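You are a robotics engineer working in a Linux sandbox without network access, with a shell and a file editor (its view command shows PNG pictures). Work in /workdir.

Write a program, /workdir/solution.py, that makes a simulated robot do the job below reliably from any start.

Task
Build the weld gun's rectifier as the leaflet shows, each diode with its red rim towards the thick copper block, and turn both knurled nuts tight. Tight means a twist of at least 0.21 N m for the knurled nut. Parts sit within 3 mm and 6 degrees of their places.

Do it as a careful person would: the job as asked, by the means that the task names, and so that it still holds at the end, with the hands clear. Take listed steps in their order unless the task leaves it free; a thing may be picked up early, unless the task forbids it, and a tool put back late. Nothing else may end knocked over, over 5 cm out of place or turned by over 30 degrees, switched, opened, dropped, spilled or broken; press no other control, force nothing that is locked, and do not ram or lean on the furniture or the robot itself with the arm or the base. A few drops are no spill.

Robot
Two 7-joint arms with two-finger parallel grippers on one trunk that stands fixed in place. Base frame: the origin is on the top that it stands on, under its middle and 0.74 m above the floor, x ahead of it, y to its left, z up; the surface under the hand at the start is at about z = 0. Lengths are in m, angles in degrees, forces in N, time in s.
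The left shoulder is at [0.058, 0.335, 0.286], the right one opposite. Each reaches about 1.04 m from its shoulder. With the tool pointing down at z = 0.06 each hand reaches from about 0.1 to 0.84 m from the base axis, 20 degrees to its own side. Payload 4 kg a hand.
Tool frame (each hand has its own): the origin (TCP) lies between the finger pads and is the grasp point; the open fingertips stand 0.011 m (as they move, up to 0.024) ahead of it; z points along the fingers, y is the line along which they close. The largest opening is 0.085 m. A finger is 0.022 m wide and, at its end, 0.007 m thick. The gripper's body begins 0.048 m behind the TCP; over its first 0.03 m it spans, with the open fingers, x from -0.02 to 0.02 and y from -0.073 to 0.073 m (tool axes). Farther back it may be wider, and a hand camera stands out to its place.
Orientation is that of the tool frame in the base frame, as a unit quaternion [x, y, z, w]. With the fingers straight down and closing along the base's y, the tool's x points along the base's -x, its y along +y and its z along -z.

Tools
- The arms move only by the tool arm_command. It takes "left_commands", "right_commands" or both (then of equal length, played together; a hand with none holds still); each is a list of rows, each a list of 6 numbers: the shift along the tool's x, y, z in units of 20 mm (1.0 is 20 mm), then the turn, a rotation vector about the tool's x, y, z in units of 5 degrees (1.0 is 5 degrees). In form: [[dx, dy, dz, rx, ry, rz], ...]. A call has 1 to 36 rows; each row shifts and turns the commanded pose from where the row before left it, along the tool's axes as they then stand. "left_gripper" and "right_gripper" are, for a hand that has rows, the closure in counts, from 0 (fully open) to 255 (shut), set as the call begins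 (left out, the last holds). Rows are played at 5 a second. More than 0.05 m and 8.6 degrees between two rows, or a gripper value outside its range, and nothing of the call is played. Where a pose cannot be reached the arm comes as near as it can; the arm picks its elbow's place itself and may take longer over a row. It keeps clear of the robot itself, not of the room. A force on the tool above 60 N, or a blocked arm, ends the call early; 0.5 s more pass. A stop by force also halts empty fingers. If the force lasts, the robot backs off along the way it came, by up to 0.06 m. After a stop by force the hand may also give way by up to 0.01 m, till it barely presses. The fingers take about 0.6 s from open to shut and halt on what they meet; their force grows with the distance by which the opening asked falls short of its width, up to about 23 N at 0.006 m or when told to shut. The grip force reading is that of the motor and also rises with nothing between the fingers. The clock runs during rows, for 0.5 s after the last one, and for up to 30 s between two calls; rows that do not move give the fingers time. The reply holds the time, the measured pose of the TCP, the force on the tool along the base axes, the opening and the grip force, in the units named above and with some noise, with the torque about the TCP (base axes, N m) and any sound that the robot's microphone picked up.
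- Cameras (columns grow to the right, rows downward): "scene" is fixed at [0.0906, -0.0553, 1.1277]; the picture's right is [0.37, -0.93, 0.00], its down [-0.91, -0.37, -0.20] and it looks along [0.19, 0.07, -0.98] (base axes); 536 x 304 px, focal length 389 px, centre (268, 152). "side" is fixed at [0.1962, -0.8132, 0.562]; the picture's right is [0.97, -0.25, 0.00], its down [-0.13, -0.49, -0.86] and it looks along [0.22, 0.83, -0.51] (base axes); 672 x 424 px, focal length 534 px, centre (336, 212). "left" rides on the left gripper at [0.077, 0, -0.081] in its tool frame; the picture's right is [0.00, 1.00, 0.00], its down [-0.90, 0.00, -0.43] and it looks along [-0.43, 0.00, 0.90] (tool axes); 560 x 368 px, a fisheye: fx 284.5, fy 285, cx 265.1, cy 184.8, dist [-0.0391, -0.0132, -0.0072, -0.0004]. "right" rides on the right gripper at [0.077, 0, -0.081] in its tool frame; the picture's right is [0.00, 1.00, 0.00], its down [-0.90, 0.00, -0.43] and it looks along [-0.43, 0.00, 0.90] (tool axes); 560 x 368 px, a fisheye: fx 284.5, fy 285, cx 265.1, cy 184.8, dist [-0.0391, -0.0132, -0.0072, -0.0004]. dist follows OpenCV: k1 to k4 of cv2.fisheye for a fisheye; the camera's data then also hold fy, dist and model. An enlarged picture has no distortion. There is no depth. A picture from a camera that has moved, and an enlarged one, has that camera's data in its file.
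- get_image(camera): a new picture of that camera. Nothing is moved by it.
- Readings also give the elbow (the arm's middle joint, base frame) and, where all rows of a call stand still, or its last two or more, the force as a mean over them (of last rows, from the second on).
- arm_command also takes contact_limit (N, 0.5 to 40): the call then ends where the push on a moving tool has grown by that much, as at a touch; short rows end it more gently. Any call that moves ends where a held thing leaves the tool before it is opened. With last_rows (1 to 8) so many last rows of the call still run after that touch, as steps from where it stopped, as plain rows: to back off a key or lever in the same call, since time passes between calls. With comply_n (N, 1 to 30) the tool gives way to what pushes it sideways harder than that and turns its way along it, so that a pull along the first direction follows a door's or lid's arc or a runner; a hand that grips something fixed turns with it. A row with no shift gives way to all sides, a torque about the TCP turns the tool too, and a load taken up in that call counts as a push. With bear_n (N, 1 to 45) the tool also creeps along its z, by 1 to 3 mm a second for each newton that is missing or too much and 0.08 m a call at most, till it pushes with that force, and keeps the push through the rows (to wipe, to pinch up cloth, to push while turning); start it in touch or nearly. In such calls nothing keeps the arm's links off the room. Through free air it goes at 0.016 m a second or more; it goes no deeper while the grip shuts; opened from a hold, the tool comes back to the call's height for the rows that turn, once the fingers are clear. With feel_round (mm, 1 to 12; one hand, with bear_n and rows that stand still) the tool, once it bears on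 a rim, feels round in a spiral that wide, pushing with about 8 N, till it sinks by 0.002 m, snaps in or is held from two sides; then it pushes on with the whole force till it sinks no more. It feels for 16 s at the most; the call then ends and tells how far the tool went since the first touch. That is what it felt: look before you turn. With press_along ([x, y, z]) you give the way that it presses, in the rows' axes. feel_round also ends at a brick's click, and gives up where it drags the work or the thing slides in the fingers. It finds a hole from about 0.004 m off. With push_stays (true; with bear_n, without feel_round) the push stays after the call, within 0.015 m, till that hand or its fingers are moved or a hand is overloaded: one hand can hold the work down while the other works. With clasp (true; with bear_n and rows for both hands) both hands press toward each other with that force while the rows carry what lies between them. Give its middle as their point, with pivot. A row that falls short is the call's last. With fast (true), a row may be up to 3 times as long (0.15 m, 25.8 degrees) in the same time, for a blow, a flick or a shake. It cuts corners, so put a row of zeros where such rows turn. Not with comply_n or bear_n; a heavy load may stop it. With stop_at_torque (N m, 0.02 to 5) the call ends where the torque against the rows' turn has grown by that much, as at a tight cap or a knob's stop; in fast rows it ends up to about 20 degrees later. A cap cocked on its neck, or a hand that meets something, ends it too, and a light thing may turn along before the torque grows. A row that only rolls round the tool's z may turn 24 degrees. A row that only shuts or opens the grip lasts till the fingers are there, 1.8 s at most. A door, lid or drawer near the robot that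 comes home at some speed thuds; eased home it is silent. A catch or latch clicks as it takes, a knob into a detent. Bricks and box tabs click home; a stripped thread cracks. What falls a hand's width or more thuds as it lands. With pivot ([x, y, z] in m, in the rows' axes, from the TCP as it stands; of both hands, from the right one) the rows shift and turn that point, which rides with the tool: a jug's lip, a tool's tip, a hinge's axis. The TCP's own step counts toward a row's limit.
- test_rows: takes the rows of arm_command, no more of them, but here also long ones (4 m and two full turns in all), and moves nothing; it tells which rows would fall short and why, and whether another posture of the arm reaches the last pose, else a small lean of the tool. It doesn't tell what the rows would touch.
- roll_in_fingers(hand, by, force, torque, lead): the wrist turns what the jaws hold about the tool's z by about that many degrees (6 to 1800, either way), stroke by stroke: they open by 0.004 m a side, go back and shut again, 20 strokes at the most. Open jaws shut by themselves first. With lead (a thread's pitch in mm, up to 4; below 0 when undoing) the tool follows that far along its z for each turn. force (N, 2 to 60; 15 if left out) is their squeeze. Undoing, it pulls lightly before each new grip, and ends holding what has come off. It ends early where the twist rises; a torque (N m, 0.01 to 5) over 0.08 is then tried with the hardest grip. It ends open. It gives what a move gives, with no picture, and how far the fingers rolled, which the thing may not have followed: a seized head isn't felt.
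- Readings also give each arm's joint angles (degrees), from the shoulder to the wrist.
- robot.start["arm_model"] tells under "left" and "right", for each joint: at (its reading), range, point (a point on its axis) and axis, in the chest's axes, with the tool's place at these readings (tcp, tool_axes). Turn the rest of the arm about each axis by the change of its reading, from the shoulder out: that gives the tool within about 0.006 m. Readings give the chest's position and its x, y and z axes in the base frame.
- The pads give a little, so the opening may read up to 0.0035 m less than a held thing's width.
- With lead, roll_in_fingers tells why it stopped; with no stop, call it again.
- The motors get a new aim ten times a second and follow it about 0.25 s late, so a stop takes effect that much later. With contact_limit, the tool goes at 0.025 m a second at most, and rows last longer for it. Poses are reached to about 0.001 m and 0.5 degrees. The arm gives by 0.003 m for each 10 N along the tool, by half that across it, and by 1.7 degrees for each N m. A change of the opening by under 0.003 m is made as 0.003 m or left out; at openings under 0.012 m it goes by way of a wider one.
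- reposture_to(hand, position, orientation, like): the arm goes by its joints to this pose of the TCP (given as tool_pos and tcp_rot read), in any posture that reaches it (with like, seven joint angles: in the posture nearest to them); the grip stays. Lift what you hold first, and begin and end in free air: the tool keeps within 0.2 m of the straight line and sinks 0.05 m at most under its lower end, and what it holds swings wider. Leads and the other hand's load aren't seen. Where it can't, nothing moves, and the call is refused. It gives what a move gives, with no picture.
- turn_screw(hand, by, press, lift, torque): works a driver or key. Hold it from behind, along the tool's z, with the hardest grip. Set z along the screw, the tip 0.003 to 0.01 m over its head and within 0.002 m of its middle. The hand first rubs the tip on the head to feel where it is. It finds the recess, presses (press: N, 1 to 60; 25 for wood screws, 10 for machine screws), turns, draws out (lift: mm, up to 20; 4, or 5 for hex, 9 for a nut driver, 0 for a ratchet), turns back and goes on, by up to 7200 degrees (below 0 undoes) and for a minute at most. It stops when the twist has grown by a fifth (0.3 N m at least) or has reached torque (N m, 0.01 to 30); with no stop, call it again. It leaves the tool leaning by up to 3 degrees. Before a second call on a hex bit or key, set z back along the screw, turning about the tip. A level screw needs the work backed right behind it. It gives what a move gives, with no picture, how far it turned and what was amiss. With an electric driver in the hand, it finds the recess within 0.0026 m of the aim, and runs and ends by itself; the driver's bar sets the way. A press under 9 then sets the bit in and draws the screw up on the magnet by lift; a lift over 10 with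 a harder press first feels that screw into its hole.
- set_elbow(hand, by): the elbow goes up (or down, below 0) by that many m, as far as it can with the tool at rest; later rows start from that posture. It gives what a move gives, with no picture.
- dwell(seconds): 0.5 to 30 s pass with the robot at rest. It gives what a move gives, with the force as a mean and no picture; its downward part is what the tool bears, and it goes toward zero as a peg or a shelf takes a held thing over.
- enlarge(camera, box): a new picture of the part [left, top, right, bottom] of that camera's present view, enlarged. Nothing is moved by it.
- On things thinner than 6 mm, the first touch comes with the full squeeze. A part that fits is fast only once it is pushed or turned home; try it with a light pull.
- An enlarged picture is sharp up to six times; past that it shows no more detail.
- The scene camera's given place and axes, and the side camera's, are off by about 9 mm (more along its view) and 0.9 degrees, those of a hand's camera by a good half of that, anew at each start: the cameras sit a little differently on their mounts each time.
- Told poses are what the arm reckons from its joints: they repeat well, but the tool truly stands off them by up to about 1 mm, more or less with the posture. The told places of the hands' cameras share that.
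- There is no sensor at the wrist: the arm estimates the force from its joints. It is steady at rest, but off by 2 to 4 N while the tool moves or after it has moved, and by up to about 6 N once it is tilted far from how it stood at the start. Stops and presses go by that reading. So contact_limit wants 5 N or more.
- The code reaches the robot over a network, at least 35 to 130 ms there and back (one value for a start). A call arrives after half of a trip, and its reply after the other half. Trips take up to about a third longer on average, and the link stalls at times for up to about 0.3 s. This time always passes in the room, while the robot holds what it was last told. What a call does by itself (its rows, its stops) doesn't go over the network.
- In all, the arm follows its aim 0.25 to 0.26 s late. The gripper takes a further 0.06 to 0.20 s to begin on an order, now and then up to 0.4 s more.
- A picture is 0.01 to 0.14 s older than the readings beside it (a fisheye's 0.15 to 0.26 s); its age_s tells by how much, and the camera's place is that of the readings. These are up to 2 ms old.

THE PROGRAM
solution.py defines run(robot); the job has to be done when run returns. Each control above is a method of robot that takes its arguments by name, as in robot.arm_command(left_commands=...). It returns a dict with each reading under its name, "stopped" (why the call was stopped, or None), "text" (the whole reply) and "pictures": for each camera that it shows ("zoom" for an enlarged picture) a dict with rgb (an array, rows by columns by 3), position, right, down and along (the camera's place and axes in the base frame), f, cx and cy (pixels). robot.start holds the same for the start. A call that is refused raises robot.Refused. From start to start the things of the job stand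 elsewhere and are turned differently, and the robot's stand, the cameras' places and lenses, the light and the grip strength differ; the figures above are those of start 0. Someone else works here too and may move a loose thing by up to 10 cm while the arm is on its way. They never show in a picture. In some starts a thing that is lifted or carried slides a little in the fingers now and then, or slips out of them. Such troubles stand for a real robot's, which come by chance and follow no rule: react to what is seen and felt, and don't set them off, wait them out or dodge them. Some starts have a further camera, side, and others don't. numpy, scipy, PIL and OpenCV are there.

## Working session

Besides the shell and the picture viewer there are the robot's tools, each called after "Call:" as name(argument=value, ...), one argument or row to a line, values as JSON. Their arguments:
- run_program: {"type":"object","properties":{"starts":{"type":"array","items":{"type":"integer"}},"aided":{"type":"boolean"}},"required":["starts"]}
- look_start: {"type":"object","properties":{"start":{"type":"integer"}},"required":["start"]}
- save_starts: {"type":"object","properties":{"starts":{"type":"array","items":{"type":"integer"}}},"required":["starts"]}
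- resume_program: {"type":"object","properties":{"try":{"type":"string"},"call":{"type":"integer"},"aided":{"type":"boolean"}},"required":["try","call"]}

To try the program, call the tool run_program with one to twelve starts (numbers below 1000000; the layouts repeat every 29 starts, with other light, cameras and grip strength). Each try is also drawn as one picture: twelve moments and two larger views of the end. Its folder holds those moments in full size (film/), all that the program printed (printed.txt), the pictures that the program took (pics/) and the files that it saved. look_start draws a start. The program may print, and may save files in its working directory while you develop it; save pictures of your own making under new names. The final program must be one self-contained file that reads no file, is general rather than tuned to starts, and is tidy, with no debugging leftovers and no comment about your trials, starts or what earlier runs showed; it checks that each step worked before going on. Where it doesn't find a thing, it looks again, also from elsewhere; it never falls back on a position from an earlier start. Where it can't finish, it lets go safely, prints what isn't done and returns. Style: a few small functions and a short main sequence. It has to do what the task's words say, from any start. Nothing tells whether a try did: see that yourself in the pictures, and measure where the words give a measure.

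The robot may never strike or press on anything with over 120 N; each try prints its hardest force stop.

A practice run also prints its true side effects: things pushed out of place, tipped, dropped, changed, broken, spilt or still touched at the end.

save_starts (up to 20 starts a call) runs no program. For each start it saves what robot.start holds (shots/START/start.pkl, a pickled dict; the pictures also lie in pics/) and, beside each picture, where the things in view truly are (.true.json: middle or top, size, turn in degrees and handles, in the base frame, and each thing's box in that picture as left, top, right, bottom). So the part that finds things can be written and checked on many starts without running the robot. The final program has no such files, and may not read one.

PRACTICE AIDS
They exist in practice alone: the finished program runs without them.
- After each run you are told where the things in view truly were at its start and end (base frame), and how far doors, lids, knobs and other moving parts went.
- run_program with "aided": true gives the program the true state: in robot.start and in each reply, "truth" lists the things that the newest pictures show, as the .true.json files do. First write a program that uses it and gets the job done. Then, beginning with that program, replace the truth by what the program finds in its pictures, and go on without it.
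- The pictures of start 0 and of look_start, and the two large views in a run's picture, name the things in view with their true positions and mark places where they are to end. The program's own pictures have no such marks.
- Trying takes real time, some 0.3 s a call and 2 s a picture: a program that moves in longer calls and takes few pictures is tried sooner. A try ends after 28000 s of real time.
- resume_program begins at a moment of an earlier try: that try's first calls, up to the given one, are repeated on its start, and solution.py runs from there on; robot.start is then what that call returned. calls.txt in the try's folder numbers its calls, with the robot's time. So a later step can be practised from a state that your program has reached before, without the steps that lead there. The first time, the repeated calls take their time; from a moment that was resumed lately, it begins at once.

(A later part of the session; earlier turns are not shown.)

```bash
cd /workdir && cat src/e_route.py src/f_find.py
```

```text
# ---------------------------------------------------------------- keeping clear and getting about

COLUMN = solid([disc(100, 0, 340)])
LINKS = [solid([disc(104, -50, length / MM + 50)]) for length in (UPPER_ARM, FOREARM, HAND - 0.24)]
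MAST = [(solid([disc(100, 0, 80), box(-120, 62, -25, 25, 80, 102)]), np.eye(4)),
        (solid([disc(36, 0, 900)]), aimed([0, 0, 0.1], [-0.1, 0, 0.44]))]
LINK_RADIUS = 0.052
HEADROOM = 0.14
OVER_STUDS = (STUD_TOP + 14) * MM
CARRY_HEIGHTS = (0.03, 0.06, 0.095, OVER_STUDS)
BULGES = (0, 0.04, -0.04, 0.09, -0.09, 0.15, -0.15)
PARKED = np.array([0, 8, 50, 0, 60, 0])


def gap(shape, frame, obstacles):
    """The least distance between a shape and the obstacles, up to 5 cm."""
    least = 0.05
    for other, other_frame in obstacles:
        into_other = inverse(other_frame) @ frame
        if other.distance(moved(into_other, shape.middle)) < shape.radius + least:
            least = min(least, other.distance(moved(into_other, shape.probes)).min(),
                        shape.distance(moved(inverse(into_other), other.probes)).min())
    return least


def hand_of(arm):
    return hand_shape(round(arm.opening / MM)), arm.tool


def links_of(side, elbow, tool):
    joints = SHOULDERS[side], elbow, moved(tool, [0, 0, -HAND]), tool[:3, 3]
    return [(link, aimed(a, b)) for link, a, b in zip(LINKS, joints, joints[1:])]


def body_of(arm):
    """The whole arm as obstacles."""
    return links_of(arm.side, arm.read('elbow'), arm.tool) + [hand_of(arm)]


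@lru_cache(maxsize=None)
def parked_body(side):
    elbow, _, tool = linkage(side, PARKED)
    return links_of(side, elbow, tool)


def clearance(side, tool, opening, obstacles, load=None):
    """How much room an arm has in a pose; below zero if it collides."""
    elbow, wrist, _ = linkage(side, posture(side, tool))
    joints = SHOULDERS[side], elbow, wrist, moved(tool, [0, 0, -0.2])
    spine = np.vstack([np.linspace(a, b, 9)[1:] for a, b in zip(joints, joints[1:])])[2:]
    hand = hand_shape(round(opening / MM))
    if hand.lowest(tool) < 0.5 * MM:
        return -1.0
    links = min(other.distance(moved(inverse(frame), spine)).min() for other, frame in obstacles) - LINK_RADIUS
    return min(links, gap(hand, tool, obstacles), gap(load[0], tool @ load[1], obstacles) if load else 1.0)


def sweep(arm, start, end):
    """Frames along the move that turns all joints evenly."""
    side = arm.side
    a, b = posture(side, start), posture(side, end)
    a[5] = arm.roll + wrap(a[5] - arm.roll)
    fine = [linkage(side, q)[2] for q in np.linspace(a, b, 241)]
    steps = np.array([six_of(inverse(p) @ q) for p, q in zip(fine, fine[1:])])
    rows = np.maximum(np.linalg.norm(steps[:, :3], axis=1) / 0.04, np.linalg.norm(steps[:, 3:], axis=1) / 7.5)
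    done = np.r_[0, np.cumsum(rows)]
    marks = np.interp(np.linspace(0, done[-1], 2 + int(done[-1]))[1:], done, np.linspace(0, 1, 241))
    return [linkage(side, a + (b - a) * s)[2] for s in marks]


def overhead(side, tool, height):
    """The pose lifted to a height, and moved along the arm's direction as far as its reach needs."""
    lifted = raised(tool, max(0.0, height - tool[2, 3]))
    away = unit((moved(tool, [0, 0, -HAND]) - SHOULDERS[side]) * [1, 1, 0])
    for by in sorted(np.arange(-0.3, 0.15, 0.01), key=abs):
        if reaches(side, shift(*away * by) @ lifted, joints=5):
            return shift(*away * by) @ lifted
    return None


def curve(start, end, bulge, extra_turn):
    """Frames along a move that bulges to one side and turns evenly about the vertical, both ends included."""
    yaw, way = wrap(yaw_of(end) - yaw_of(start)) + extra_turn, (end - start)[:3, 3]
    rest, side = six_of(inverse(turn(z=yaw) @ start) @ end)[3:], bulge * unit(np.cross(way, [0, 0, 1]))
    count = 2 + int(max(np.hypot(np.linalg.norm(way), np.pi * bulge) / 0.02, np.hypot(yaw, np.linalg.norm(rest)) / 6))
    return [shift(*start[:3, 3] + s * way + np.sin(np.pi * s) * side) @ turn(z=s * yaw) @ shift(*-start[:3, 3])
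            @ start @ turn(*s * rest) for s in np.linspace(0, 1, count)]


def curves(side, start, end):
    for bulge, extra_turn in product(BULGES, (0, 360, -360)):
        frames = curve(start, end, bulge, extra_turn)
        if all(reaches(side, tool) for tool in frames[1:]):
            yield frames


def low_routes(arm, goal, room):
    """Ways that keep the load just above the bench wherever there is room, those over the fewest things first."""
    shape, things = arm.load.shape, arm.cell.obstacles()

    def at(tool, height):
        return raised(tool, height - shape.lowest(tool @ arm.hold))

    def cost(frames):
        return sum(1 + 5 * (gap(shape, at(tool, 0) @ arm.hold, things) < 6 * MM) for tool in frames[::2])

    for frames in sorted(curves(arm.side, at(arm.tool, CARRY_HEIGHTS[0]), at(goal, CARRY_HEIGHTS[0])), key=cost):
        heights = [next((h for h in CARRY_HEIGHTS if room(at(tool, h)) > 8 * MM), OVER_STUDS) for tool in frames]
        poses = [arm.tool, *map(at, frames, maximum_filter1d(heights, 3)), goal]
        yield [tool for a, b in zip(poses, poses[1:]) for tool in line(a, b, 0.022)]


def routes(arm, goal, room):
    """Ways to the goal, the plainest first."""
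    here = arm.tool
    hang = moved(arm.hold, arm.load.shape.corners)[:, 2].max() if arm.load else 0.025
    if apart(here, goal) < (0.02 if arm.load else 0.1) and np.linalg.norm(six_of(inverse(here) @ goal)[3:]) < 30:
        yield line(here, goal, 0.03)
    if arm.load:
        yield from low_routes(arm, goal, room)
    ends = [(overhead(arm.side, here, height), overhead(arm.side, goal, height))
            for height in HEADROOM + hang + np.array([0, 0.07, 0.14, 0.21])]
    ends = [(a, b) for a, b in ends if a is not None and b is not None]
    for a, b in ends:
        yield line(here, a, 0.03) + sweep(arm, a, b) + [b] + line(b, goal, 0.03)
    for a, b in ends[:2]:
        yield from (line(here, a, 0.03) + frames + line(b, goal, 0.03) for frames in curves(arm.side, a, b))


def best_route(arm, goal):
    obstacles = arm.cell.obstacles() + body_of(arm.other)
    load = arm.load and (arm.load.shape, arm.hold)

    def room(tool):
        return clearance(arm.side, tool, arm.opening, obstacles, load)

    wanted, best = min(9 * MM if load else 25 * MM, room(arm.tool), room(goal)) - 2 * MM, (0.0, None)
    for frames in routes(arm, goal, room) if room(goal) > 0 and reaches(arm.side, goal) else ():
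        least = min(map(room, frames))
        if least > max(wanted, MM):
            return frames
        best = max(best, (least, frames), key=first)
    return best[1]


def go(arm, goal):
    """Goes to the goal through free air."""
    frames = best_route(arm, goal)
    if frames is None:
        arm.shun(goal)
        raise Trouble(f'the {arm.side} hand has no free way')
    stopped = arm.follow(frames, rest=2)
    if stopped or np.linalg.norm(arm.tool[:3, 3] - goal[:3, 3]) > 0.015:
        raise Trouble(f'the {arm.side} hand did not get there: {stopped}')
    if not arm.load and np.linalg.norm(arm.read('elbow') - linkage(arm.side, posture(arm.side, goal))[0]) > 0.08:
        arm.cell.call('set_elbow', hand=arm.side, by=0.3)


def is_parked(arm):
    return np.linalg.norm(arm.tool[:3, 3] - linkage(arm.side, PARKED)[2][:3, 3]) < 0.03


def park(arm):
    if not is_parked(arm):
        go(arm, linkage(arm.side, PARKED)[2])


def travel(arm, goal):
    park(arm.other)
    go(arm, goal)


# ---------------------------------------------------------------- finding things

# Where the left hand looks over the bench from (x, y, z, yaw, lean); the right one's are mirrored.
LOOKOUTS = [(0.36, 0.2, 0.46, 0, 20), (0.56, 0.2, 0.48, 0, 42), (0.42, 0.36, 0.42, -40, 5), (0.3, 0.02, 0.42, -70, 15),
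            (0.4, 0.3, 0.42, 50, 15), (0.66, 0.0, 0.4, -20, 35)]
ON_BENCH = (3, 3, 0.3, 0, 0, 3)
IN_HAND = (3, 1, 1.5, 0.7, 2, 1)
ASKEW = (2, 2, 2, 1.9, 1.9, 1.9)
ANYHOW = (6, 6, 8, 2, 2, 3)


def lookout(arm, x, y, z, yaw, lean):
    side = np.sign(arm.shoulder[1])
    return tool_frame([x, side * y, z], side * yaw, lean)


def look_out(arm, place):
    travel(arm, lookout(arm, *place))
    return arm.snapshot()


def find_leaflet(cell):
    """Notes the leaflet and the partition behind it as things to keep clear of."""
    pictures = []
    for lookouts in (LOOKOUTS[:2], LOOKOUTS[2:4]):
        pictures += [look_out(arm, place) for arm in cell.arms for place in lookouts]
        pose, _ = scan(pictures, leaflet_marks(30), flat(0.6, 0), 0.45, np.arange(-120, 121, 8), 37)
        pose, score = scan(pictures, leaflet_marks(8), pose, 0.05, np.arange(-10, 11), 25)
        log('leaflet', pose, score)
        if score > 0.06:
            wall = flat(*moved(pose, [0.1, 0, 0])[:2], 90 * round(yaw_of(pose) / 90))
            cell.fixed += [(LEAFLET, pose @ LEAFLET_UPRIGHT), (WALL, wall)]
            return
    raise Trouble('the leaflet was not found')


def candidates(picture, kind, z):
    """Rough poses at which a coarse picture may show a part of that kind, the likeliest first."""
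    colour, points, _ = kind.marks[0]
    x, y = np.mgrid[-0.12:1.2:4 * MM, -0.75:0.75:4 * MM]
    grid = np.stack([x, y, np.full_like(x, z + points[:, 2].mean())], -1)
    size = max(np.linalg.norm(points[:, :2], axis=1).mean() * 0.6, 5 * MM)
    amount = cv2.GaussianBlur(picture.likeness(colour, grid)[0].astype(np.float32), (0, 0), size / (4 * MM))
    peaks = grid[(amount > 0.15) & (amount == cv2.dilate(amount, np.ones((7, 7))))]
    around = [('bench', ring(2 * kind.shape.radius / MM + 30, 0), True)]
    turns = np.arange(0, max(kind.period, 1), 9)
    found = [scan([picture], kind.marks[:3], flat(*peak[:2], z=z), 10 * MM + size / 2, turns)
             for peak in peaks if resemblance([picture], around, shift(*peak)) > 0.3]
    return [pose for pose, score in sorted(found, key=lambda f: -f[1]) if score > 0.2][:kind.count + 3]


def marks_in_view(picture, part, riders, screens):
    """The part's marks that nothing covers. It also goes by the marks of what is stacked on it."""
    marks = list(part.kind.marks)
    for other in riders:
        colour, points, has = other.kind.marks[0]
        marks.append((colour, moved(inverse(part.pose) @ other.pose, points), has))
    covered = [hidden(picture, moved(part.pose, points), screens) for _, points, _ in marks]
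    return [(colour, points[~gone], has) for (colour, points, has), gone in zip(marks, covered) if (~gone).sum() > 3]


def nudged(pose, slack):
    """Poses around this one, along the axes in which it is unsure."""
    steps = np.diag([2.5 * MM] * 3 + [4.0] * 3)[np.array(slack) >= 2]
    return [pose @ twist(sign * step) for step in steps for sign in (1, -1)]


def close_up(arm, points, margin, parts):
    """An enlarged picture in which these parts are sought. The other parts and the hands may hide them."""
    loads = [(arm.load.shape, arm.tool @ arm.hold)] if arm.load not in (None, *parts) else []
    hands = [hand_of(arm), hand_of(arm.other), *loads]
    picture = arm.zoom(points, margin).blank([] if arm.load in parts else hands)
    picture.screens = arm.cell.things(*parts) + hands
    return picture


def examine(arm, part, span, slack, pitches=()):
    """Takes an enlarged picture and fits the part within span of its pose. Returns the pose, a score, the picture."""
    cell, held = arm.cell, part is arm.load
    whole = [part, *cell.stack] if part.kind is BASE else [part]
    shape = joined(*[(piece.shape, inverse(part.pose) @ piece.pose) for piece in whole])
    picture = close_up(arm, moved(part.pose, shape.corners), span + 8 * MM, whole)
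    marks = marks_in_view(picture, part, whole[1:], cell.things(part) + cell.fixed[:4] + [hand_of(arm)] * held)
    credit = 1.0 if held or whole[1:] else 0.0 if part not in cell.parts else 1.0 if part.askew else 0.6
    slack = np.multiply(slack, [1, 1, 1, 1, 1, part.kind.period > 0])

    def fit_from(start):
        fit, edges = refine([picture], shape, start, slack)
        return edges * max(credit, resemblance([picture], marks, fit)[0]) ** 0.5, fit

    pose, grip = part.pose, shift(*np.multiply(part.kind.grip, MM))
    for reach in (span, 3 * MM) if span > 5 * MM else (span,):
        turns = np.linspace(-1, 1, 9) * min(1000 * reach, 24) if part.kind.period else [0]
        pose, _ = scan([picture], marks, pose, reach, turns, int(np.clip(reach / (1.5 * MM), 11, 51)))
    starts = [part.pose, pose] + [part.pose @ grip @ turn(y=pitch) @ inverse(grip) for pitch in pitches]
    before, (score, pose) = 0.0, max(map(fit_from, starts), key=first)
    while before + 0.04 < score < 0.8:
        before, (score, pose) = score, max([(score, pose), *map(fit_from, nudged(pose, slack))], key=first)
    score *= held or face_fits([picture], part.kind, pose)
    log('  see', arm.side[0], part.kind.name, pose, 'd', six_of(inverse(part.pose) @ pose), 'score %.2f' % score, picture=picture, shape=shape, fit=pose)
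    return pose, score, picture


def overlaps(part, others):
    return any(gap(part.shape, part.pose, [(other.shape, other.pose)]) < -2 * MM for other in others)


def missing(cell, kinds):
    return [kind for kind in kinds if sum(part.counts_as(kind) for part in cell.parts) < kind.count]


def spot_parts(arm, picture, kinds, slack=ON_BENCH):
    """Checks each likely place in the picture with an enlarged one, and notes the parts that are there."""
    cell = arm.cell
    picture.blank(cell.fixed[:-1])
    for kind in missing(cell, kinds):
        height, stand = STANDS.get(kind, (0, None))
        for pose in candidates(picture, kind, height * MM):
            part = Part(kind, pose)
            if kind in missing(cell, kinds) and not overlaps(part, cell.parts):
                pose, score, _ = examine(arm, part, 8 * MM, slack)
                part.pose = levelled(pose, height * MM)
                if score > 0.45 and not overlaps(part, cell.parts):
                    cell.parts.append(part)
                    cell.stands += [(stand, raised(part.pose, -height * MM))] if stand else []


def survey(cell, kinds=KINDS):
    """Looks over the bench from one place after another until all parts of these kinds are known."""
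    for lookouts in (LOOKOUTS[:2], LOOKOUTS[2:]):
        for arm in sorted(cell.arms, key=lambda a: a.tool[2, 3]):
            for place in lookouts:
                if missing(cell, kinds):
                    with suppress(Trouble):
                        spot_parts(arm, look_out(arm, place), kinds)


def move_part(cell, part, pose):
    """Notes the part's new pose; the stack goes with the tie plate."""
    for rider in cell.stack if part.kind is BASE else ():
        rider.pose = pose @ inverse(part.pose) @ rider.pose
    part.pose = pose


def locate(arm, part, span, slack=ON_BENCH):
    """Measures where a known part is now. Returns whether it was seen."""
    pose, score, picture = examine(arm, part, span, ASKEW if part.askew else slack)
    if score < 0.4:
        return False
    if part.askew:
        part.pose = part.shape.grounded(pose)
    else:
        move_part(arm.cell, part, levelled(pose, part.pose[2, 3]))
    if part.kind is BASE and arm.cell.stack:
        picture.screens += [(rider.shape, rider.pose) for rider in arm.cell.stack]
        pose, _ = refine([picture], part.shape, pose, (0.6, 0.6, 0, 0, 0, 0.4), searches=(1.0, 0.6, 0.4))
        part.pose = levelled(pose, 0)
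    return True


# ---------------------------------------------------------------- where the cameras really sit

def calibration_views(arm, part):
    """Poses that roll round one line of sight to the part, far and near, and two beside it; if there is room."""
    middle, obstacles = part.pose[:3, 3], arm.cell.obstacles()
    for lean in (0, 15, -15, 30, -30):
        sight = tool_frame(middle, bearing(middle - arm.shoulder), lean) @ shift(z=-0.001 * abs(lean))
        views = [sight @ shift(y=side, z=-back) @ turn(z=roll) for side, back, roll in (
            (0, .26, 0), (0, .26, 120), (0, .135, 120), (0, .135, 0), (0, .135, -120), (0, .26, -120),
            (.06, .2, 0), (-.06, .2, 0))]
        if all(reaches(arm.side, v) and clearance(arm.side, v, OPEN, obstacles) > 0.025 for v in views):
            return views
    return []


def fit_mount(arm, part, sightings):
    """Sets the mount error and the part's pose with which the sightings agree best. Returns what is left, in mm."""
    points = part.shape.probes[::len(part.shape.probes) // 24]

    def misses(x):
        mount, errors = twist(x[:6] * [MM, MM, MM, 1, 1, 1]), []
        for picture, seen in sightings:
            pose = part.pose @ flat(x[6] * MM, x[7] * MM, x[8])
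            pose = pose if part.kind.period else pose @ turn(z=yaw_of(seen) - yaw_of(pose))
            pixels = picture.project(moved(pose, points), picture.told @ mount) - picture.project(moved(seen, points))
            errors.append(pixels.ravel() / picture.scale(seen) / MM)
        return np.concatenate(errors + [x[:6] / [4, 4, 7, 0.6, 0.6, 0.6]])

    fit = least_squares(misses, np.zeros(9))
    arm.mount = twist(fit.x[:6] * [MM, MM, MM, 1, 1, 1])
    part.pose = part.pose @ flat(fit.x[6] * MM, fit.x[7] * MM, fit.x[8])
    log('  mount', fit.x[:6], np.std(fit.fun[:-6]))
    return np.std(fit.fun[:-6])


def calibrate_on(arm, part):
    views, sightings, arm.mount = calibration_views(arm, part), [], np.eye(4)
    for view in views:
        travel(arm, view)
        pose, score, picture = examine(arm, part, 24 * MM if len(sightings) < 3 else 8 * MM, ANYHOW)
        if score < 0.45:
            return False
        sightings.append((picture, pose))
        spread = fit_mount(arm, part, sightings)
    return bool(views) and spread < 0.8


def calibrate(arm):
    """Looks at one part from all sides to learn how the hand's camera sits on its mount."""
    cell = arm.cell
    for place in LOOKOUTS:
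        with suppress(Trouble):
            if not cell.parts:
                spot_parts(arm, look_out(arm, place), KINDS[:-2], ANYHOW)
            parts = [part for part in cell.parts if part.kind is not BASE]
            parts.sort(key=lambda part: (not part.kind.period, apart(part.pose, shift(*arm.shoulder + [0.35, 0, 0]))))
            if any(calibrate_on(arm, part) for part in parts):
                return
        cell.parts, cell.stands, arm.mount = [], [], np.eye(4)
    raise Trouble(f'the {arm.side} camera could not be calibrated')
```

```bash
cd /workdir && cat src/g_fallen.py src/h_plan.py
```

```text
# ---------------------------------------------------------------- finding a part that may lie in any way

def views_of(arm, point):
    """Up to three poses from which the camera sees a point from different sides."""
    obstacles, options = arm.cell.obstacles() + parked_body(arm.other.side), []
    for lean, back, roll in product((0, 20, -20, 40), (0.17, 0.26), range(-150, 151, 30)):
        view = tool_frame(point, bearing(point - arm.shoulder), lean) @ turn(z=roll) @ shift(0.3 * back, 0, -back)
        if reaches(arm.side, view) and view[2, 3] > 0.16:
            sight = unit((view @ arm.camera)[:3, 3] - point)
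            options.append((abs(lean) / 100 + back + abs(roll) / 1000 - sight[2], sight, view))
    chosen = []
    while options and len(chosen) < 3:
        options.sort(key=lambda o: min([np.linalg.norm(o[1] - c[1]) for c in chosen] + [1]) - o[0])
        option = options.pop()
        if clearance(arm.side, option[2], OPEN, obstacles) > 0.02:
            chosen.append(option)
    return sorted((view for _, _, view in chosen), key=lambda view: posture(arm.side, view)[5])


def colour_map(cell, picture, kind):
    """How well each pixel fits the part's colours; half as well where a known part of that colour explains it."""
    colours = {colour for colour, _, has in kind.marks if has}
    alike = np.max([alikeness(tones(picture.smooth) - picture.bench, colour) for colour in colours], axis=0)
    known = [(part.shape, part.pose) for part in cell.parts if any(mark[0] in colours for mark in part.kind.marks[:3])]
    return (alike * picture.open * (1 - 0.5 * picture.covered_by(known + cell.fixed[4:5]))).astype(np.float32)


def climb(pictures, maps, points, poses, sizes):
    """Moves each pose about at random, keeping the steps that lay its points on better colours."""
    chance, scores = np.random.default_rng(0), np.full(len(poses), -np.inf)
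    for size in sizes:
        steps = chance.normal(size=(len(poses), 6)) * size * (chance.random((len(poses), 6)) < 0.5)
        tried = poses.copy()
        tried[:, :3, 3] += steps[:, :3]
        tried[:, :3, :3] = Rotation.from_rotvec(steps[:, 3:] / points.std(0).max()).as_matrix() @ poses[:, :3, :3]
        world = points @ tried[:, :3, :3].transpose(0, 2, 1) + tried[:, None, :3, 3]
        rated = np.mean([sample(image, picture.project(world)).mean(1) for picture, image in zip(pictures, maps)], 0)
        rated += 30 * world[..., 2].min(1).clip(max=0)
        poses, scores = np.where((rated > scores)[:, None, None], tried, poses), np.maximum(rated, scores)
    return poses[np.argsort(-scores)]


def colour_fits(cell, pictures, kind, point):
    """Poses near the point in which the part would cover its own colours in all pictures."""
    shape, chance = kind.shape, np.random.default_rng(0)
    inner = (shape.points - 1.5 * MM * unit(shape.face_a + shape.face_b))[shape.face_a[:, 2] != -shape.face_b[:, 2]]
    inner = inner[chance.permutation(len(inner))[:70]] - shape.middle
    maps = [colour_map(cell, picture, kind) for picture in pictures]
    poses = np.array([flat(*point[:2] + chance.normal(size=2) * 0.025, chance.uniform(0, 360), chance.choice([8 * MM, z]))
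                      @ turn(*chance.normal(size=3) * chance.choice([3, 60])) for z in np.linspace(0, 0.11, 400)])
    poses = climb(pictures, maps, inner, poses, np.geomspace(12 * MM, 2 * MM, 120))
    poses, distinct = climb(pictures, maps, inner, poses[:100], np.geomspace(4 * MM, 0.4 * MM, 200)), []
    for pose in poses:
        if all(shape.distance(moved(inverse(other) @ pose, inner) + shape.middle).max() > 4 * MM for other in distinct):
            distinct.append(pose)
    return [pose @ turn(y=flip) @ shift(*-shape.middle) for pose in distinct[:5] for flip in (0, 180)]


def fit_anyhow(cell, pictures, kind, point):
    """The score and the pose of the best fit of a part near the point."""
    def fit_from(start, searches=(4, 2.5, 1.5, 1.0, 0.6, 0.4)):
        pose, edges = refine(pictures, kind.shape, start, (4, 4, 4, 6, 6, 6 * (kind.period > 0)), searches)
        taken = any(part.shape.distance(moved(inverse(part.pose) @ pose, np.multiply(kind.grip, MM))) < -1.5 * MM
                    for part in cell.parts if part.kind is not BASE)
        return edges * (not taken and kind.shape.lowest(pose) > -4 * MM and face_fits(pictures, kind, pose)), pose

    return max(map(fit_from, [cell.place_of(cell.step), *colour_fits(cell, pictures, kind, point)]), key=first)


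def inspect(arm, kind, point):
    """Looks at a point from several sides, and notes the part if it is there."""
    cell, pictures, point = arm.cell, [], np.array(point)
    size = kind.shape.radius + 0.035
    for view in views_of(arm, point):
        with suppress(Trouble):
            travel(arm, view)
            pictures.append(close_up(arm, point + dots((-1, 1), (-1, 1), [0]) * size / MM, 0.01, []))
    score, pose = fit_anyhow(cell, pictures, kind, point) if len(pictures) > 1 else (0, None)
    log(' INSPECT', kind.name, point * 1000, score, pose, inspected=(pictures, kind, point, pose))
    if score > 0.45:
        cell.parts.append(Part(kind, pose, fallen=True))
        cell.parts[-1].lay(pose)
    return score > 0.45


def patches(cell, picture, kind):
    """Points on the bench at which a picture shows the part's colours and no known part, the likeliest first."""
    x, y = np.mgrid[-0.12:1.0:4 * MM, -0.7:0.7:4 * MM]
    grid = np.stack([x, y, np.full_like(x, 0.01)], -1)
    pixels = picture.project(grid)
    amount = sample((colour_map(cell, picture, kind) > 0.55).astype(np.float32), pixels) * picture.holds(pixels)
    blur = np.sqrt(np.ptp(kind.shape.corners, axis=0)[1:].prod()) / (8 * MM)
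    amount = cv2.GaussianBlur(amount, (0, 0), blur) - cv2.GaussianBlur(amount, (0, 0), 3 * blur + 4)
    peaks = (amount > 0.08) & (amount == cv2.dilate(amount, np.ones((15, 15))))
    worth = amount[peaks] - 2 * np.linalg.norm(grid[peaks][:, :2] - cell.lost_at[:2, 3], axis=1)
    return grid[peaks][np.argsort(-worth)]


def by_nearness(cell, pose):
    """The arms, the one at work first unless the place is far from it."""
    return sorted(cell.arms, key=lambda arm: apart(pose, shift(*arm.shoulder)) + 0.3 * is_parked(arm))


def search(cell, kind):
    """Looks for a part around the place where something was lost, and then all over the bench."""
    arms, tried = by_nearness(cell, cell.lost_at), []
    if apart(cell.lost_at, cell.base.pose) < 0.06 and inspect(arms[0], kind, [*cell.lost_at[:2, 3], 0.05]):
        return
    near = views_of(arms[0], raised(levelled(cell.lost_at, 0), 0.12)[:3, 3])[1:2]
    for arm, view in [(arms[0], view) for view in near] + [(a, lookout(a, *out)) for out in LOOKOUTS for a in arms]:
        with suppress(Trouble):
            travel(arm, view)
            for point in patches(cell, arm.snapshot().blank(cell.fixed[:4]), kind)[:3]:
                if all(np.linalg.norm(point - other) > 0.03 for other in tried):
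                    tried.append(point)
                    if inspect(by_nearness(cell, shift(*point))[0], kind, point):
                        return


# ---------------------------------------------------------------- choosing a hand and a grasp

PAD = dots(range(-11, 12), [0], range(-30, 1))
LEAST_ROOM, AMPLE_ROOM = 1.5 * MM, 12 * MM
LEANS = (0, 10, 20, 30, 47, 55, 66)
PITCHES = (0, 65, 70, 180)  # a part is set down level, else tipped so that it tilts over level, else on its back
Pick = namedtuple('Pick', 'merit arm part pose grasp')


@contextmanager
def imagine(thing, **changes):
    """Lets plans be made as if the thing were changed in this way."""
    real = {name: getattr(thing, name) for name in changes}
    vars(thing).update(changes)
    try:
        yield
    finally:
        vars(thing).update(real)


def grasps(part, lean):
    """Tool frames in the part's own frame that put the middle of the pads on it, whichever side of it is up."""
    kind, grip = part.kind, np.multiply(part.kind.grip, MM)
    depth = min(grip[2] - kind.tips * MM, moved(part.pose, grip)[2] - 1.2 * MM)
    tilted = tool_frame([0, 0, 0], 0, lean)
    pad = moved(tilted @ shift(z=fingertips(kind.width * MM)), PAD)
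    up = -depth - pad[:, 2].min()
    along = pad[pad[:, 2] + up < max(depth, 0) + 2 * MM, 0].mean()
    return [shift(*grip) @ turn(y=pitch) @ turn(z=yaw) @ shift(-along, 0, up) @ tilted
            for pitch in ((0, 90, -90, 180) if tilt_of(part.pose) > 45 else (0,)) for yaw in kind.yaws]


def alike(kind, pose):
    """The poses in which a part looks the same."""
    faces = [pose, pose @ kind.over] if TURNED_OVER.get(kind) is kind and tilt_of(pose) > 75 else [pose]
    return [face @ turn(z=angle) for face in faces for angle in range(0, 360, kind.period or 15)]


def lift_of(cell, part):
    """How far the part has to rise to be free."""
    at_studs = part.kind is not BASE and gap(part.shape, part.pose, [(BASE.shape, cell.base.pose)]) < 4 * MM
    return OVER_STUDS - part.shape.lowest(part.pose) if at_studs else part.kind.lift


def merit(arm, part, tools):
    """The room that the opened hand has in these poses, less a little for a far-turned wrist; -1 out of reach."""
    if part.kind is NUT and tools[0][2, 3] > NUT_SEAT:
        tools = tools + [tools[0] @ turn(z=stroke) for stroke in (-60, -30, 30, 60)]
    if not all(reaches(arm.side, tool) and not arm.shuns(tool) for tool in tools):
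        return -1.0
    room, obstacles = AMPLE_ROOM, arm.cell.obstacles(part) + parked_body(arm.other.side)
    for tool in [*tools, overhead(arm.side, tools[0], HEADROOM + 0.03)]:
        room = -1.0 if tool is None or room < 0 else min(room, clearance(arm.side, tool, part.kind.gape, obstacles))
    return room * (1 - abs(posture(arm.side, tools[0])[5]) / 600 - abs(tools[0][2, 1]) / 2)


def best_pick(arm, part, grasp):
    """Of the poses in which the part looks the same, the one for which this grasp works best."""
    def rate(tool):
        return merit(arm, part, [tool, raised(tool, lift), tool @ shift(z=-0.08)])
    lift = lift_of(arm.cell, part)
    return max((Pick(rate(pose @ grasp), arm, part, pose, grasp) for pose in alike(part.kind, part.pose)), key=first)


def best_place(arm, part, grasp, place):
    """The same for putting it down: the merit and the pose."""
    def rate(tool):
        return merit(arm, part, [raised(tool, 4 * MM), raised(tool, OVER_STUDS - place[2, 3] if place[2, 3] else 0.03)])
    return max(((rate(pose @ grasp), pose) for pose in alike(part.kind, place)), key=first)


def choose_pick(cell, parts, usable, then):
    """The least leaning way to take one of the parts with a usable grasp, for which then(pick) tells a merit too."""
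    for lean in LEANS:
        picks = [best_pick(arm, part, grasp) for part in parts for arm in cell.arms
                 for side in {lean, -lean} for grasp in grasps(part, side) if usable(part, grasp)]
        rated = [(pick.merit + after - 2 * MM * is_parked(pick.arm), pick) for pick in picks
                 if pick.merit > LEAST_ROOM and (after := then(pick)) > LEAST_ROOM]
        if rated:
            return max(rated, key=first)[1]
    return None


def base_is_served(cell):
    """Whether for each step one hand has room at the tie plate, pointing straight down."""
    def serves(arm, part):
        return any(best_place(arm, part, grasp, part.pose)[0] > LEAST_ROOM for grasp in grasps(part, 0))

    with imagine(cell, parts=[cell.base]):
        return all(any(serves(arm, Part(step.kind, cell.place_of(step))) for arm in cell.arms) for step in STEPS)


def direct_pick(cell, parts):
    """A pick that takes one of the parts straight to its place."""
    kind, place = cell.step.kind, cell.place_of(cell.step)
    return choose_pick(cell, parts, lambda part, grasp: part.kind is kind and abs(lean_of(grasp)) < kind.lean,
                       lambda pick: best_place(pick.arm, pick.part, pick.grasp, place)[0])


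def free_spots(cell, part):
    """Places on the bench with room for the part, from the middle between the arms outwards."""
    spots = [shift(*p) for p in dots(range(200, 621, 40), range(-280, 281, 40), [0])]
    obstacles = cell.obstacles(part)
    for spot in sorted(spots, key=lambda spot: 3 * apart(spot, MIDDLE) + 2 * apart(spot, part.pose)):
        for yaw in range(0, max(part.kind.period, 1), 45):
            if gap(part.shape, spot @ turn(z=yaw), obstacles) > 0.025:
                yield spot @ turn(z=yaw)


def attitude(part, grasp, wanted, pitch):
    """The part's frame when it stands tipped by that much from lying as the wanted kind, if the hand can lean so."""
    for side in (1, -1):
        edge = shift(side * part.shape.corners[:, 0].max() * (pitch < 90))
        frame = edge @ turn(y=side * pitch) @ inverse(edge) @ (np.eye(4) if part.kind is wanted else wanted.over)
        if -51 < lean_of(frame @ grasp) < 70:
            return raised(frame, -part.shape.lowest(frame))
    return None


def resting_place(arm, part, grasp, pitch):
    """A free spot from which the part can go on to its place, and the part's frame when it is set down there."""
    cell, wanted = arm.cell, arm.cell.step.kind
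    frame = attitude(part, grasp, wanted, pitch)
    for spot in islice(free_spots(cell, part), 0 if frame is None else 90):
        room, spot = best_place(arm, part, frame @ grasp, spot)
        if room > AMPLE_ROOM / 2 and (pitch < 180 or gap(part.shape, spot, cell.obstacles(part)) > 0.045):
            with imagine(part, kind=wanted, pose=spot):
                if pitch == 180 or direct_pick(cell, [part]):
                    return spot, spot @ frame
    return None


def relay_pick(cell, parts):
    """A pick that brings one of the parts nearer, or the right way up, by way of a spot on the bench."""
    for pitch in PITCHES:
        if pick := choose_pick(cell, parts, lambda part, grasp: attitude(part, grasp, cell.step.kind, pitch) is not None,
                               lambda p: AMPLE_ROOM * bool(resting_place(p.arm, p.part, p.grasp, pitch))):
            return pick
    return None


def rough_picks(cell, part):
    """Ways to take a long part that are good enough to slide it: off its middle, and askew."""
    kinds, width = [part.kind], part.kind.width - 2 * part.kind.grip[1]
    if part.kind.period and part.kind is not BASE:
        kinds = [replace(part.kind, width=width, grip=(x, 0, part.kind.grip[2]), yaws=(skew, 180 + skew),
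                         spare=14 + 0.7 * abs(skew))
                 for skew in (0, 15, -15, 30, -30) for x in (0, 30, -30, 47, -47)]
    for kind in kinds:
        handle = Part(kind, part.pose) if kind is not part.kind else part
        picks = [best_pick(arm, handle, grasp) for lean in (0, 15, 30, 45, 55, -15, -30) for arm in cell.arms
                 for grasp in grasps(handle, lean)]
        yield from (pick for pick in picks if pick.merit > 2 * LEAST_ROOM)


def plan_slide(cell, part, suits):
    """A rough pick and the hand's way along the bench that brings the part to where suits() holds."""
    picks, obstacles = list(islice(rough_picks(cell, part), 12)), cell.obstacles(part)
    least = min(gap(part.shape, part.pose, obstacles), 8 * MM) - MM
    moves = product(np.arange(0.04, 0.22, 0.03), range(0, 360, 30), (0, 25, -25, 50, -50))
    for distance, direction, yaw in sorted(moves, key=lambda move: move[0] + abs(move[2]) * MM):
        goal = shift(*moved(turn(z=direction), [distance, 0, 0])) @ part.pose @ turn(z=yaw)
        way = line(part.pose, goal, 0.01)
        if (apart(goal, MIDDLE) > max(0.25, apart(part.pose, MIDDLE)) or gap(part.shape, goal, obstacles) < 0.015
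                or any(gap(part.shape, pose, obstacles) < least for pose in way)):
            continue
        for pick in picks:
            tools = [raised(pose @ inverse(part.pose) @ pick.pose @ pick.grasp, 3 * MM) for pose in way]
            if all(reaches(pick.arm.side, tool) for tool in tools) and all(
                    clearance(pick.arm.side, tool, pick.part.kind.gape, obstacles) > LEAST_ROOM for tool in tools):
                with imagine(part, pose=goal):
                    if suits():
                        return pick, tools
                break
    raise Trouble(f'the {part.kind.name} cannot be brought within reach')
```

```bash
cd /workdir && cat src/i_handle.py dbg.py dbg_end.py
```

```text
# ---------------------------------------------------------------- picking up and putting down

def lose(cell, part):
    """Notes that the part is no longer where it was thought to be."""
    cell.parts.remove(part)
    cell.lost_at = part.pose
    for arm in cell.arms:
        if arm.load is part:
            arm.load, cell.lost_at = None, arm.tool @ arm.hold


def check_hold(arm):
    """Measures how the load sits in the fingers."""
    part = arm.load
    if not arm.gripping:
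        raise Trouble(f'the {part.kind.name} is not in the fingers')
    part.pose = arm.tool @ arm.hold
    pose, score, _ = examine(arm, part, 6 * MM, IN_HAND)
    if score < 0.5:
        pose, score, _ = examine(arm, part, 15 * MM, IN_HAND, pitches=range(-42, 43, 12))
    if score < 0.35:
        raise Trouble(f'the {part.kind.name} has shifted in the fingers')
    arm.hold = inverse(arm.tool) @ pose


def grip(arm, part, grasp):
    """Feels its way from just above onto the part and shuts the fingers; around a thin part they skim the bench."""
    kind, goal = part.kind, part.pose @ grasp
    arm.settle(goal @ shift(z=-0.025), within=0.6 * MM)
    arm.feel(goal, 3 * MM)
    if np.linalg.norm((arm.tool - goal)[:3, 3]) > 2.5 * MM:
        raise Trouble(f'something is in the way of the {kind.name}')
    if kind.tips < 0 and moved(part.pose, np.multiply(kind.grip, MM))[2] < 5 * MM:
        touched = arm.feel(raised(goal, -0.01))
        log(' touch', touched, arm.tool, arm.read('wrist_force'))
        arm.slide(arm.tool @ shift(z=0.8 * (fingertips(arm.opening) - fingertips(kind.width * MM))))
    arm.jaws(0)
    hold = inverse(arm.tool) @ part.pose
    arm.load, arm.hold = part, shift(y=inverse(grasp)[1, 3] - hold[1, 3]) @ hold
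    log(' grip', arm.side[0], kind.name, arm.opening * 1000, arm.tool, arm.read('wrist_force'))
    if not arm.gripping:
        raise Trouble(f'the fingers did not close on the {kind.name}')


def take(pick):
    """Goes to the part, looking at it on the way in, and grips it."""
    _, arm, part, part.pose, grasp = pick
    approach = part.pose @ grasp @ shift(z=-0.08)
    arm.jaws(part.kind.gape)
    travel(arm, approach)
    try:
        for span in (15 * MM, 4 * MM):
            if not locate(arm, part, span):
                lose(arm.cell, part)
                raise Trouble(f'the {part.kind.name} is not where it was')
            arm.slide(part.pose @ grasp @ shift(z=-0.04), 0.01)
        grip(arm, part, grasp)
    except Trouble:
        arm.shun(approach)
        raise


def pick_up(pick):
    arm, lift = pick.arm, lift_of(pick.arm.cell, pick.part)
    take(pick)
    if arm.slide(raised(arm.tool, lift), 0.008):
        raise Trouble(f'the {pick.part.kind.name} did not come up')
    check_hold(arm)


def lower(arm, pose):
    """Lowers the load, the last millimetres slowly, till it touches."""
    tool = pose @ inverse(arm.hold)
    if arm.tool[2, 3] - tool[2, 3] < 8 * MM or not arm.feel(raised(tool, 5 * MM), 4 * MM):
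        arm.feel(raised(tool, -4 * MM))
    log(' low', arm.side[0], arm.tool @ arm.hold, arm.read('wrist_force'))


def let_go(arm):
    """Opens the fingers and draws the hand back."""
    part, arm.load = arm.load, None
    part.pose = arm.tool @ arm.hold
    arm.jaws(part.kind.gape)
    arm.slide(arm.tool @ shift(z=-0.06), 0.012)


def put_aside(arm):
    """Puts the load down on a free spot, turned as far towards the way it is wanted as the hand can lean."""
    part = arm.load
    for pitch in PITCHES:
        if found := resting_place(arm, part, inverse(arm.hold), pitch):
            spot, pose = found
            log('ASIDE', pitch, spot, pose @ inverse(arm.hold))
            travel(arm, raised(pose, CARRY_HEIGHTS[0]) @ inverse(arm.hold))
            lower(arm, pose)
            if not arm.gripping:
                raise Trouble(f'the {part.kind.name} is not in the fingers')
            let_go(arm)
            part.kind = part.kind if pitch == 180 else arm.cell.step.kind
            part.lay(pose if pitch == 180 else spot)
            return
    raise Trouble(f'there is no room to put the {part.kind.name} down')


def slide_part(cell, part, suits):
    """Slides a part along the bench to where suits() holds; there it has to be looked for anew."""
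    pick, tools = plan_slide(cell, part, suits)
    arm, kind = pick.arm, part.kind
    log('SLIDE', kind.name, arm.side, pick.pose @ pick.grasp, tools[-1], pick.part.kind.grip, pick.part.kind.yaws)
    part.kind = pick.part.kind
    try:
        take(pick._replace(part=part))
        arm.follow(line(arm.tool, raised(arm.tool, 3 * MM)) + tools[1:], contact_limit=20)
        arm.feel(raised(arm.tool, -3 * MM))
        let_go(arm)
    finally:
        part.kind = kind
    lose(cell, part)


# ---------------------------------------------------------------- building the stack

NEAR = (1.5, 1.5, 1, 0, 0, 0.5)
SEARCH = [(0, 0), (0, 0), (1, 0), (-1, 0), (0, 1), (0, -1), (1, 1), (-1, -1), (1, -1), (-1, 1)]
ON_A_PIN = (DIODE, TURNED_DIODE, PUCK, SPRING)


def line_up(arm, step):
    """Brings the load just above its guide. Returns its place, in the tie plate's frame."""
    def above(height):
        return raised(base.pose @ place, height - place[2, 3]) @ inverse(arm.hold)

    cell, base = arm.cell, arm.cell.base
    place = inverse(base.pose) @ best_place(arm, arm.load, inverse(arm.hold), cell.place_of(step))[1]
    travel(arm, above(OVER_STUDS))
    check_hold(arm)
    if not locate(arm, base, 12 * MM):
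        raise Trouble('the tie plate is not where it was')
    if step.kind in ON_A_PIN:
        locate(arm, cell.stack[-1], 2 * MM, NEAR)
        place[:2, 3] = (inverse(base.pose) @ cell.stack[-1].pose)[:2, 3]
    arm.settle(above(OVER_STUDS), within=0.7 * MM)
    if arm.feel(above(step.gate + 5 * MM), 3 * MM):
        raise Trouble(f'the {step.kind.name} caught on a stud')
    return place


def hangs_level(arm):
    check_hold(arm)
    return tilt_of(arm.tool @ arm.hold) < 3.5


def seat(arm, step):
    """Lowers the load over its guide; where it catches, it lifts it and tries close by."""
    base, place = arm.cell.base, line_up(arm, step)
    depth = step.gate - place[2, 3]
    for dx, dy in SEARCH:
        check_hold(arm)
        locate(arm, base, 2 * MM, NEAR)
        pose = base.pose @ place @ shift(dx * MM, dy * MM)
        arm.settle(raised(pose, depth + 4 * MM) @ inverse(arm.hold))
        if not arm.feel(raised(pose, depth - 6 * MM) @ inverse(arm.hold)) and hangs_level(arm):
            lower(arm, pose)
        level = hangs_level(arm)
        left = (arm.tool @ arm.hold)[2, 3] - pose[2, 3]
        log(' seat', step.kind.name, level, left * 1000, arm.tool @ arm.hold, arm.read('wrist_force'))
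        if level and -3 * MM < left < min(0.45 * depth, 2 * MM + (2 - min(step.kind.tips, 1)) * MM):
            return
        arm.slide(raised(arm.tool, depth + 6 * MM - left), 6 * MM)
    raise Trouble(f'the {step.kind.name} does not go down to its place')


def is_in_place(cell, step, pose):
    """Whether a part in this pose fills the step. A nut may be anywhere on its thread."""
    off, period = inverse(cell.place_of(step)) @ pose, step.kind.period
    if step.kind is NUT:
        off[2, 3] -= np.clip(off[2, 3], NUT_SEAT - step.place[2, 3], 0)
    askew = abs((yaw_of(off) + period / 2) % period - period / 2) if period else 0
    return np.linalg.norm(off[:3, 3]) < 3 * MM and max(tilt_of(off), askew) < 4


def sits(arm, part, step):
    """Looks whether the part lies at the step's place."""
    pose, score, _ = examine(arm, part, 3 * MM, (2, 2, 1, 1.5, 1.5, 2))
    part.pose = levelled(pose, pose[2, 3] if part.kind is NUT else step.place[2, 3])
    return score > 0.4 and is_in_place(arm.cell, step, pose)


def turn_nut(arm):
    """Turns the nut between the fingers until it is tight."""
    for _ in range(6):
        stopped = arm.cell.call('roll_in_fingers', hand=arm.side, by=600, torque=TIGHT, lead=PITCH)
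        log('ROLL', stopped, arm.cell.readings.get('fingers rolled'), arm.tool, arm.read('joint angles'))
        if 'torque' in str(stopped):
            return
    raise Trouble('a nut does not get tight')


def leave(arm, step):
    """Lets the load go at its place and looks whether it sits."""
    part = arm.load
    let_go(arm)
    arm.slide(raised(arm.tool, max(0.0, 0.15 - arm.tool[2, 3])))
    part.pose = levelled(part.pose, NUT_SEAT if part.kind is NUT else step.place[2, 3])
    if not sits(arm, part, step):
        lose(arm.cell, part)
        raise Trouble(f'the {part.kind.name} does not sit in its place')
    part.step = step


def deliver(arm):
    """Builds the load in if it is held well for that, else puts it down for a better grip."""
    cell, part, grasp = arm.cell, arm.load, inverse(arm.hold)
    step, leeway = cell.step, 3 if part.kind is NUT else 12
    if (cell.in_doubt or part.kind is not step.kind or abs(lean_of(grasp)) > part.kind.lean + leeway
            or best_place(arm, part, grasp, cell.place_of(step))[0] < LEAST_ROOM):
        put_aside(arm)
        return
    seat(arm, step)
    if part.kind is NUT:
        turn_nut(arm)
    leave(arm, step)


def tighten(cell, nut):
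    """Tries a nut once more, now that both are on, and looks whether it is down on the yoke."""
    pick = choose_pick(cell, [nut], lambda _, grasp: abs(lean_of(grasp)) < NUT.lean, lambda _: AMPLE_ROOM)
    if pick is None:
        cell.shunned = []
        raise Trouble('a nut cannot be reached')
    take(pick)
    turn_nut(pick.arm)
    leave(pick.arm, nut.step)
    nut.tight = nut.pose[2, 3] < NUT_SEAT + 2.5 * MM


def fetch(cell):
    """Picks up a part for the step, a fallen one first, or else makes that possible."""
    parts = [part for part in cell.parts if part.counts_as(cell.step.kind) and not part.step]
    parts = [part for part in parts if part.fallen] or parts
    if not parts:
        raise Trouble(f'the {cell.step.kind.name} was not found')
    if not cell.stack and not base_is_served(cell):
        slide_part(cell, cell.base, lambda: base_is_served(cell))
    elif pick := direct_pick(cell, parts) or relay_pick(cell, parts):
        log('PICK', pick.part.kind.name, pick.arm.side, pick.pose @ pick.grasp, 'lean %.0f' % lean_of(pick.grasp), pick.merit)
        pick_up(pick)
    elif cell.shunned:
        cell.shunned = []
    else:
        slide_part(cell, parts[0], lambda: relay_pick(cell, parts[:1]))


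# ---------------------------------------------------------------- after a mishap

def get_clear(arm):
    """Notes a lost load, and takes the hand out of the way."""
    if arm.load and not arm.gripping:
        gape = arm.load.kind.gape
        lose(arm.cell, arm.load)
        arm.jaws(gape)
    if arm.load:
        arm.load.pose = arm.tool @ arm.hold
        arm.slide(raised(arm.tool, max(0.0, lift_of(arm.cell, arm.load))), 0.008)
    elif arm.tool[2, 3] < 0.15:
        arm.slide(arm.tool @ shift(z=-0.04), 0.012)
        arm.slide(raised(arm.tool, max(0.0, 0.15 - arm.tool[2, 3])))


def view_base(cell):
    """Measures the tie plate from above. Returns the arm that did."""
    for arm in by_nearness(cell, cell.base.pose):
        for view in views_of(arm, raised(cell.base.pose, 0.07)[:3, 3]):
            with suppress(Trouble):
                travel(arm, view)
                if locate(arm, cell.base, 12 * MM) or locate(arm, cell.base, 110 * MM):
                    return arm
    raise Trouble('the tie plate is not where it was')


def check_stack(cell):
    """A part may have fallen into its place, or have knocked the topmost one off its pin."""
    arm, step = view_base(cell), cell.step
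    for part in cell.parts:
        if step and not part.step and part.kind is step.kind and is_in_place(cell, step, part.pose):
            part.step = step
    for top in cell.stack[-1:]:
        covered = any(gap(top.shape, raised(top.pose, up), [(part.shape, part.pose)]) < 0
                      for part in cell.parts if not part.step and part.kind is not BASE for up in (0.01, 0.03, 0.05, 0.07))
        if top.kind in ON_A_PIN and not covered and not sits(arm, top, top.step):
            lose(cell, top)
            raise Trouble(f'the {top.kind.name} has left its place')
    cell.in_doubt = False


# ---------------------------------------------------------------- the job

def prepare(cell):
    for arm in cell.arms:
        arm.slide(overhead(arm.side, arm.tool, 0.36))
    find_leaflet(cell)
    for arm in cell.arms[::-1]:
        calibrate(arm)
    cell.parts, cell.stands = [], []
    survey(cell)


def advance(cell):
    """Does the next thing that the job needs."""
    holder = next((arm for arm in cell.arms if arm.load), None)
    if holder:
        deliver(holder)
        return
    survey(cell, [BASE])
    if missing(cell, [BASE]):
        raise Trouble('the tie plate was not found')
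    if cell.step and missing(cell, [cell.step.kind]):
        search(cell, cell.step.kind)
    if cell.in_doubt:
        check_stack(cell)
    if cell.step:
        fetch(cell)
    else:
        tighten(cell, next(nut for nut in cell.stack[-2:] if not nut.tight))


def progress(cell):
    return len(cell.stack) + sum(part.tight for part in cell.parts)


def reach_stage(cell, stage):
    """Works on, getting over mishaps, until the job has come that far."""
    cell.shunned, reason = [], 'the work makes no headway'
    for _ in range(PATIENCE):
        try:
            if progress(cell) >= stage:
                return
            advance(cell)
        except Trouble as trouble:
            log('TROUBLE', trouble)
            cell.in_doubt, reason = True, trouble
            for arm in cell.arms:
                get_clear(arm)
    raise Trouble(reason)


def withdraw(cell):
    """Puts down what is still held and takes both hands away."""
    for arm in cell.arms:
        with suppress(Trouble):
            if arm.load and arm.gripping:
                put_aside(arm)
        with suppress(Trouble):
            if arm.load:
                arm.feel(raised(arm.tool, -arm.tool[2, 3]), 4 * MM)
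                let_go(arm)
            park(arm)


PATIENCE = 30


def run(robot):
    cell = Cell(robot)
    try:
        prepare(cell)
        for stage in range(1, len(STEPS) + NUT.count + 1):
            reach_stage(cell, stage)
    except Trouble as trouble:
        left = [step.kind.name for step in STEPS if all(part.step is not step for part in cell.parts)]
        print(f'Not done: {", ".join([*left, "tightening both nuts"])}; {trouble}.')
    withdraw(cell)


# DEBUG
import pickle, time
np.set_printoptions(precision=2, suppress=True, linewidth=200)
_D = dict(cell=None, n=0, t0=time.time())
_LOG = open('log.txt', 'w')
def _fmt(x):
    if isinstance(x, np.ndarray) and x.shape == (4, 4):
        return '(%.1f %.1f %.1f y%.1f t%.1f)' % (*x[:3, 3] * 1000, yaw_of(x), np.degrees(np.arccos(min(1, abs(x[2, 2])))))
    if isinstance(x, np.ndarray) and x.shape == (6,) and np.abs(x[:3]).max() < .2:
        return '[%.1f %.1f %.1f | %.1f %.1f %.1f]' % (*x[:3] * 1000, *x[3:])
    if isinstance(x, float): return '%.3f' % x
    return str(x)
def log(*a, picture=None, shape=None, fit=None, inspected=None):
    c = _D['cell']; tag = ''
    if inspected is not None:
        _D['n'] += 1; tag = '#%d' % _D['n']
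        pics, kind, point, pose = inspected; ims = []
        for p in pics:
            im = p.smooth.clip(0, 255).astype(np.uint8).copy()
            if pose is not None:
                for u in visible_edges(p, kind.shape, pose, [])[1]: im[int(u[1] + .5), int(u[0] + .5)] = (255, 0, 255)
            ims.append(cv2.resize(im, None, fx=400 / im.shape[0], fy=400 / im.shape[0], interpolation=cv2.INTER_AREA)[:399])
        if ims: cv2.imwrite('see%03d.jpg' % _D['n'], np.hstack(ims)[..., ::-1])
        plain = lambda shapes: [((s.planes, s.hulls, s.edges), f) for s, f in shapes]
        pickle.dump(dict(pics=[dict(vars(p), smooth=p.smooth.astype(np.float16), screens=plain(p.screens)) for p in pics], kind=kind.name, point=point, pose=pose,
                         parts=[(p.kind.name, p.pose, STEPS.index(p.step) if False else next((i for i, s in enumerate(STEPS) if s is p.step), None)) for p in c.parts],
                         fixed=plain(c.fixed)), open('insp%03d.pkl' % _D['n'], 'wb'))
    if picture is not None:
        _D['n'] += 1; tag = '#%d' % _D['n']
        im = picture.smooth.clip(0, 255).astype(np.uint8).copy()
        for u in visible_edges(picture, shape, fit, [])[1]: im[int(u[1] + .5), int(u[0] + .5)] = (255, 0, 255)
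        cv2.imwrite('see%03d.jpg' % _D['n'], im[..., ::-1])
    print('%.0f' % (c.readings['t'] if c else 0), *map(_fmt, a), tag, file=_LOG, flush=True)
_init = Cell.__init__
def _i(s, r): _D['cell'] = s; _init(s, r)
Cell.__init__ = _i
_go = go
def go(arm, goal):
    _go(arm, goal)
    e = np.linalg.norm(arm.read('elbow') - linkage(arm.side, posture(arm.side, arm.tool))[0])
    log(' go', arm.side[0], goal, 'elbow %.2f' % e, arm.read('joint angles').round().astype(int))
_run = run
def run(robot):
    import traceback
    try: _run(robot)
    except Exception as e:
        log(traceback.format_exc()); print('EXC', repr(e))
    log('real %.0f cpu %.0f' % (time.time() - _D['t0'], time.process_time()))
```

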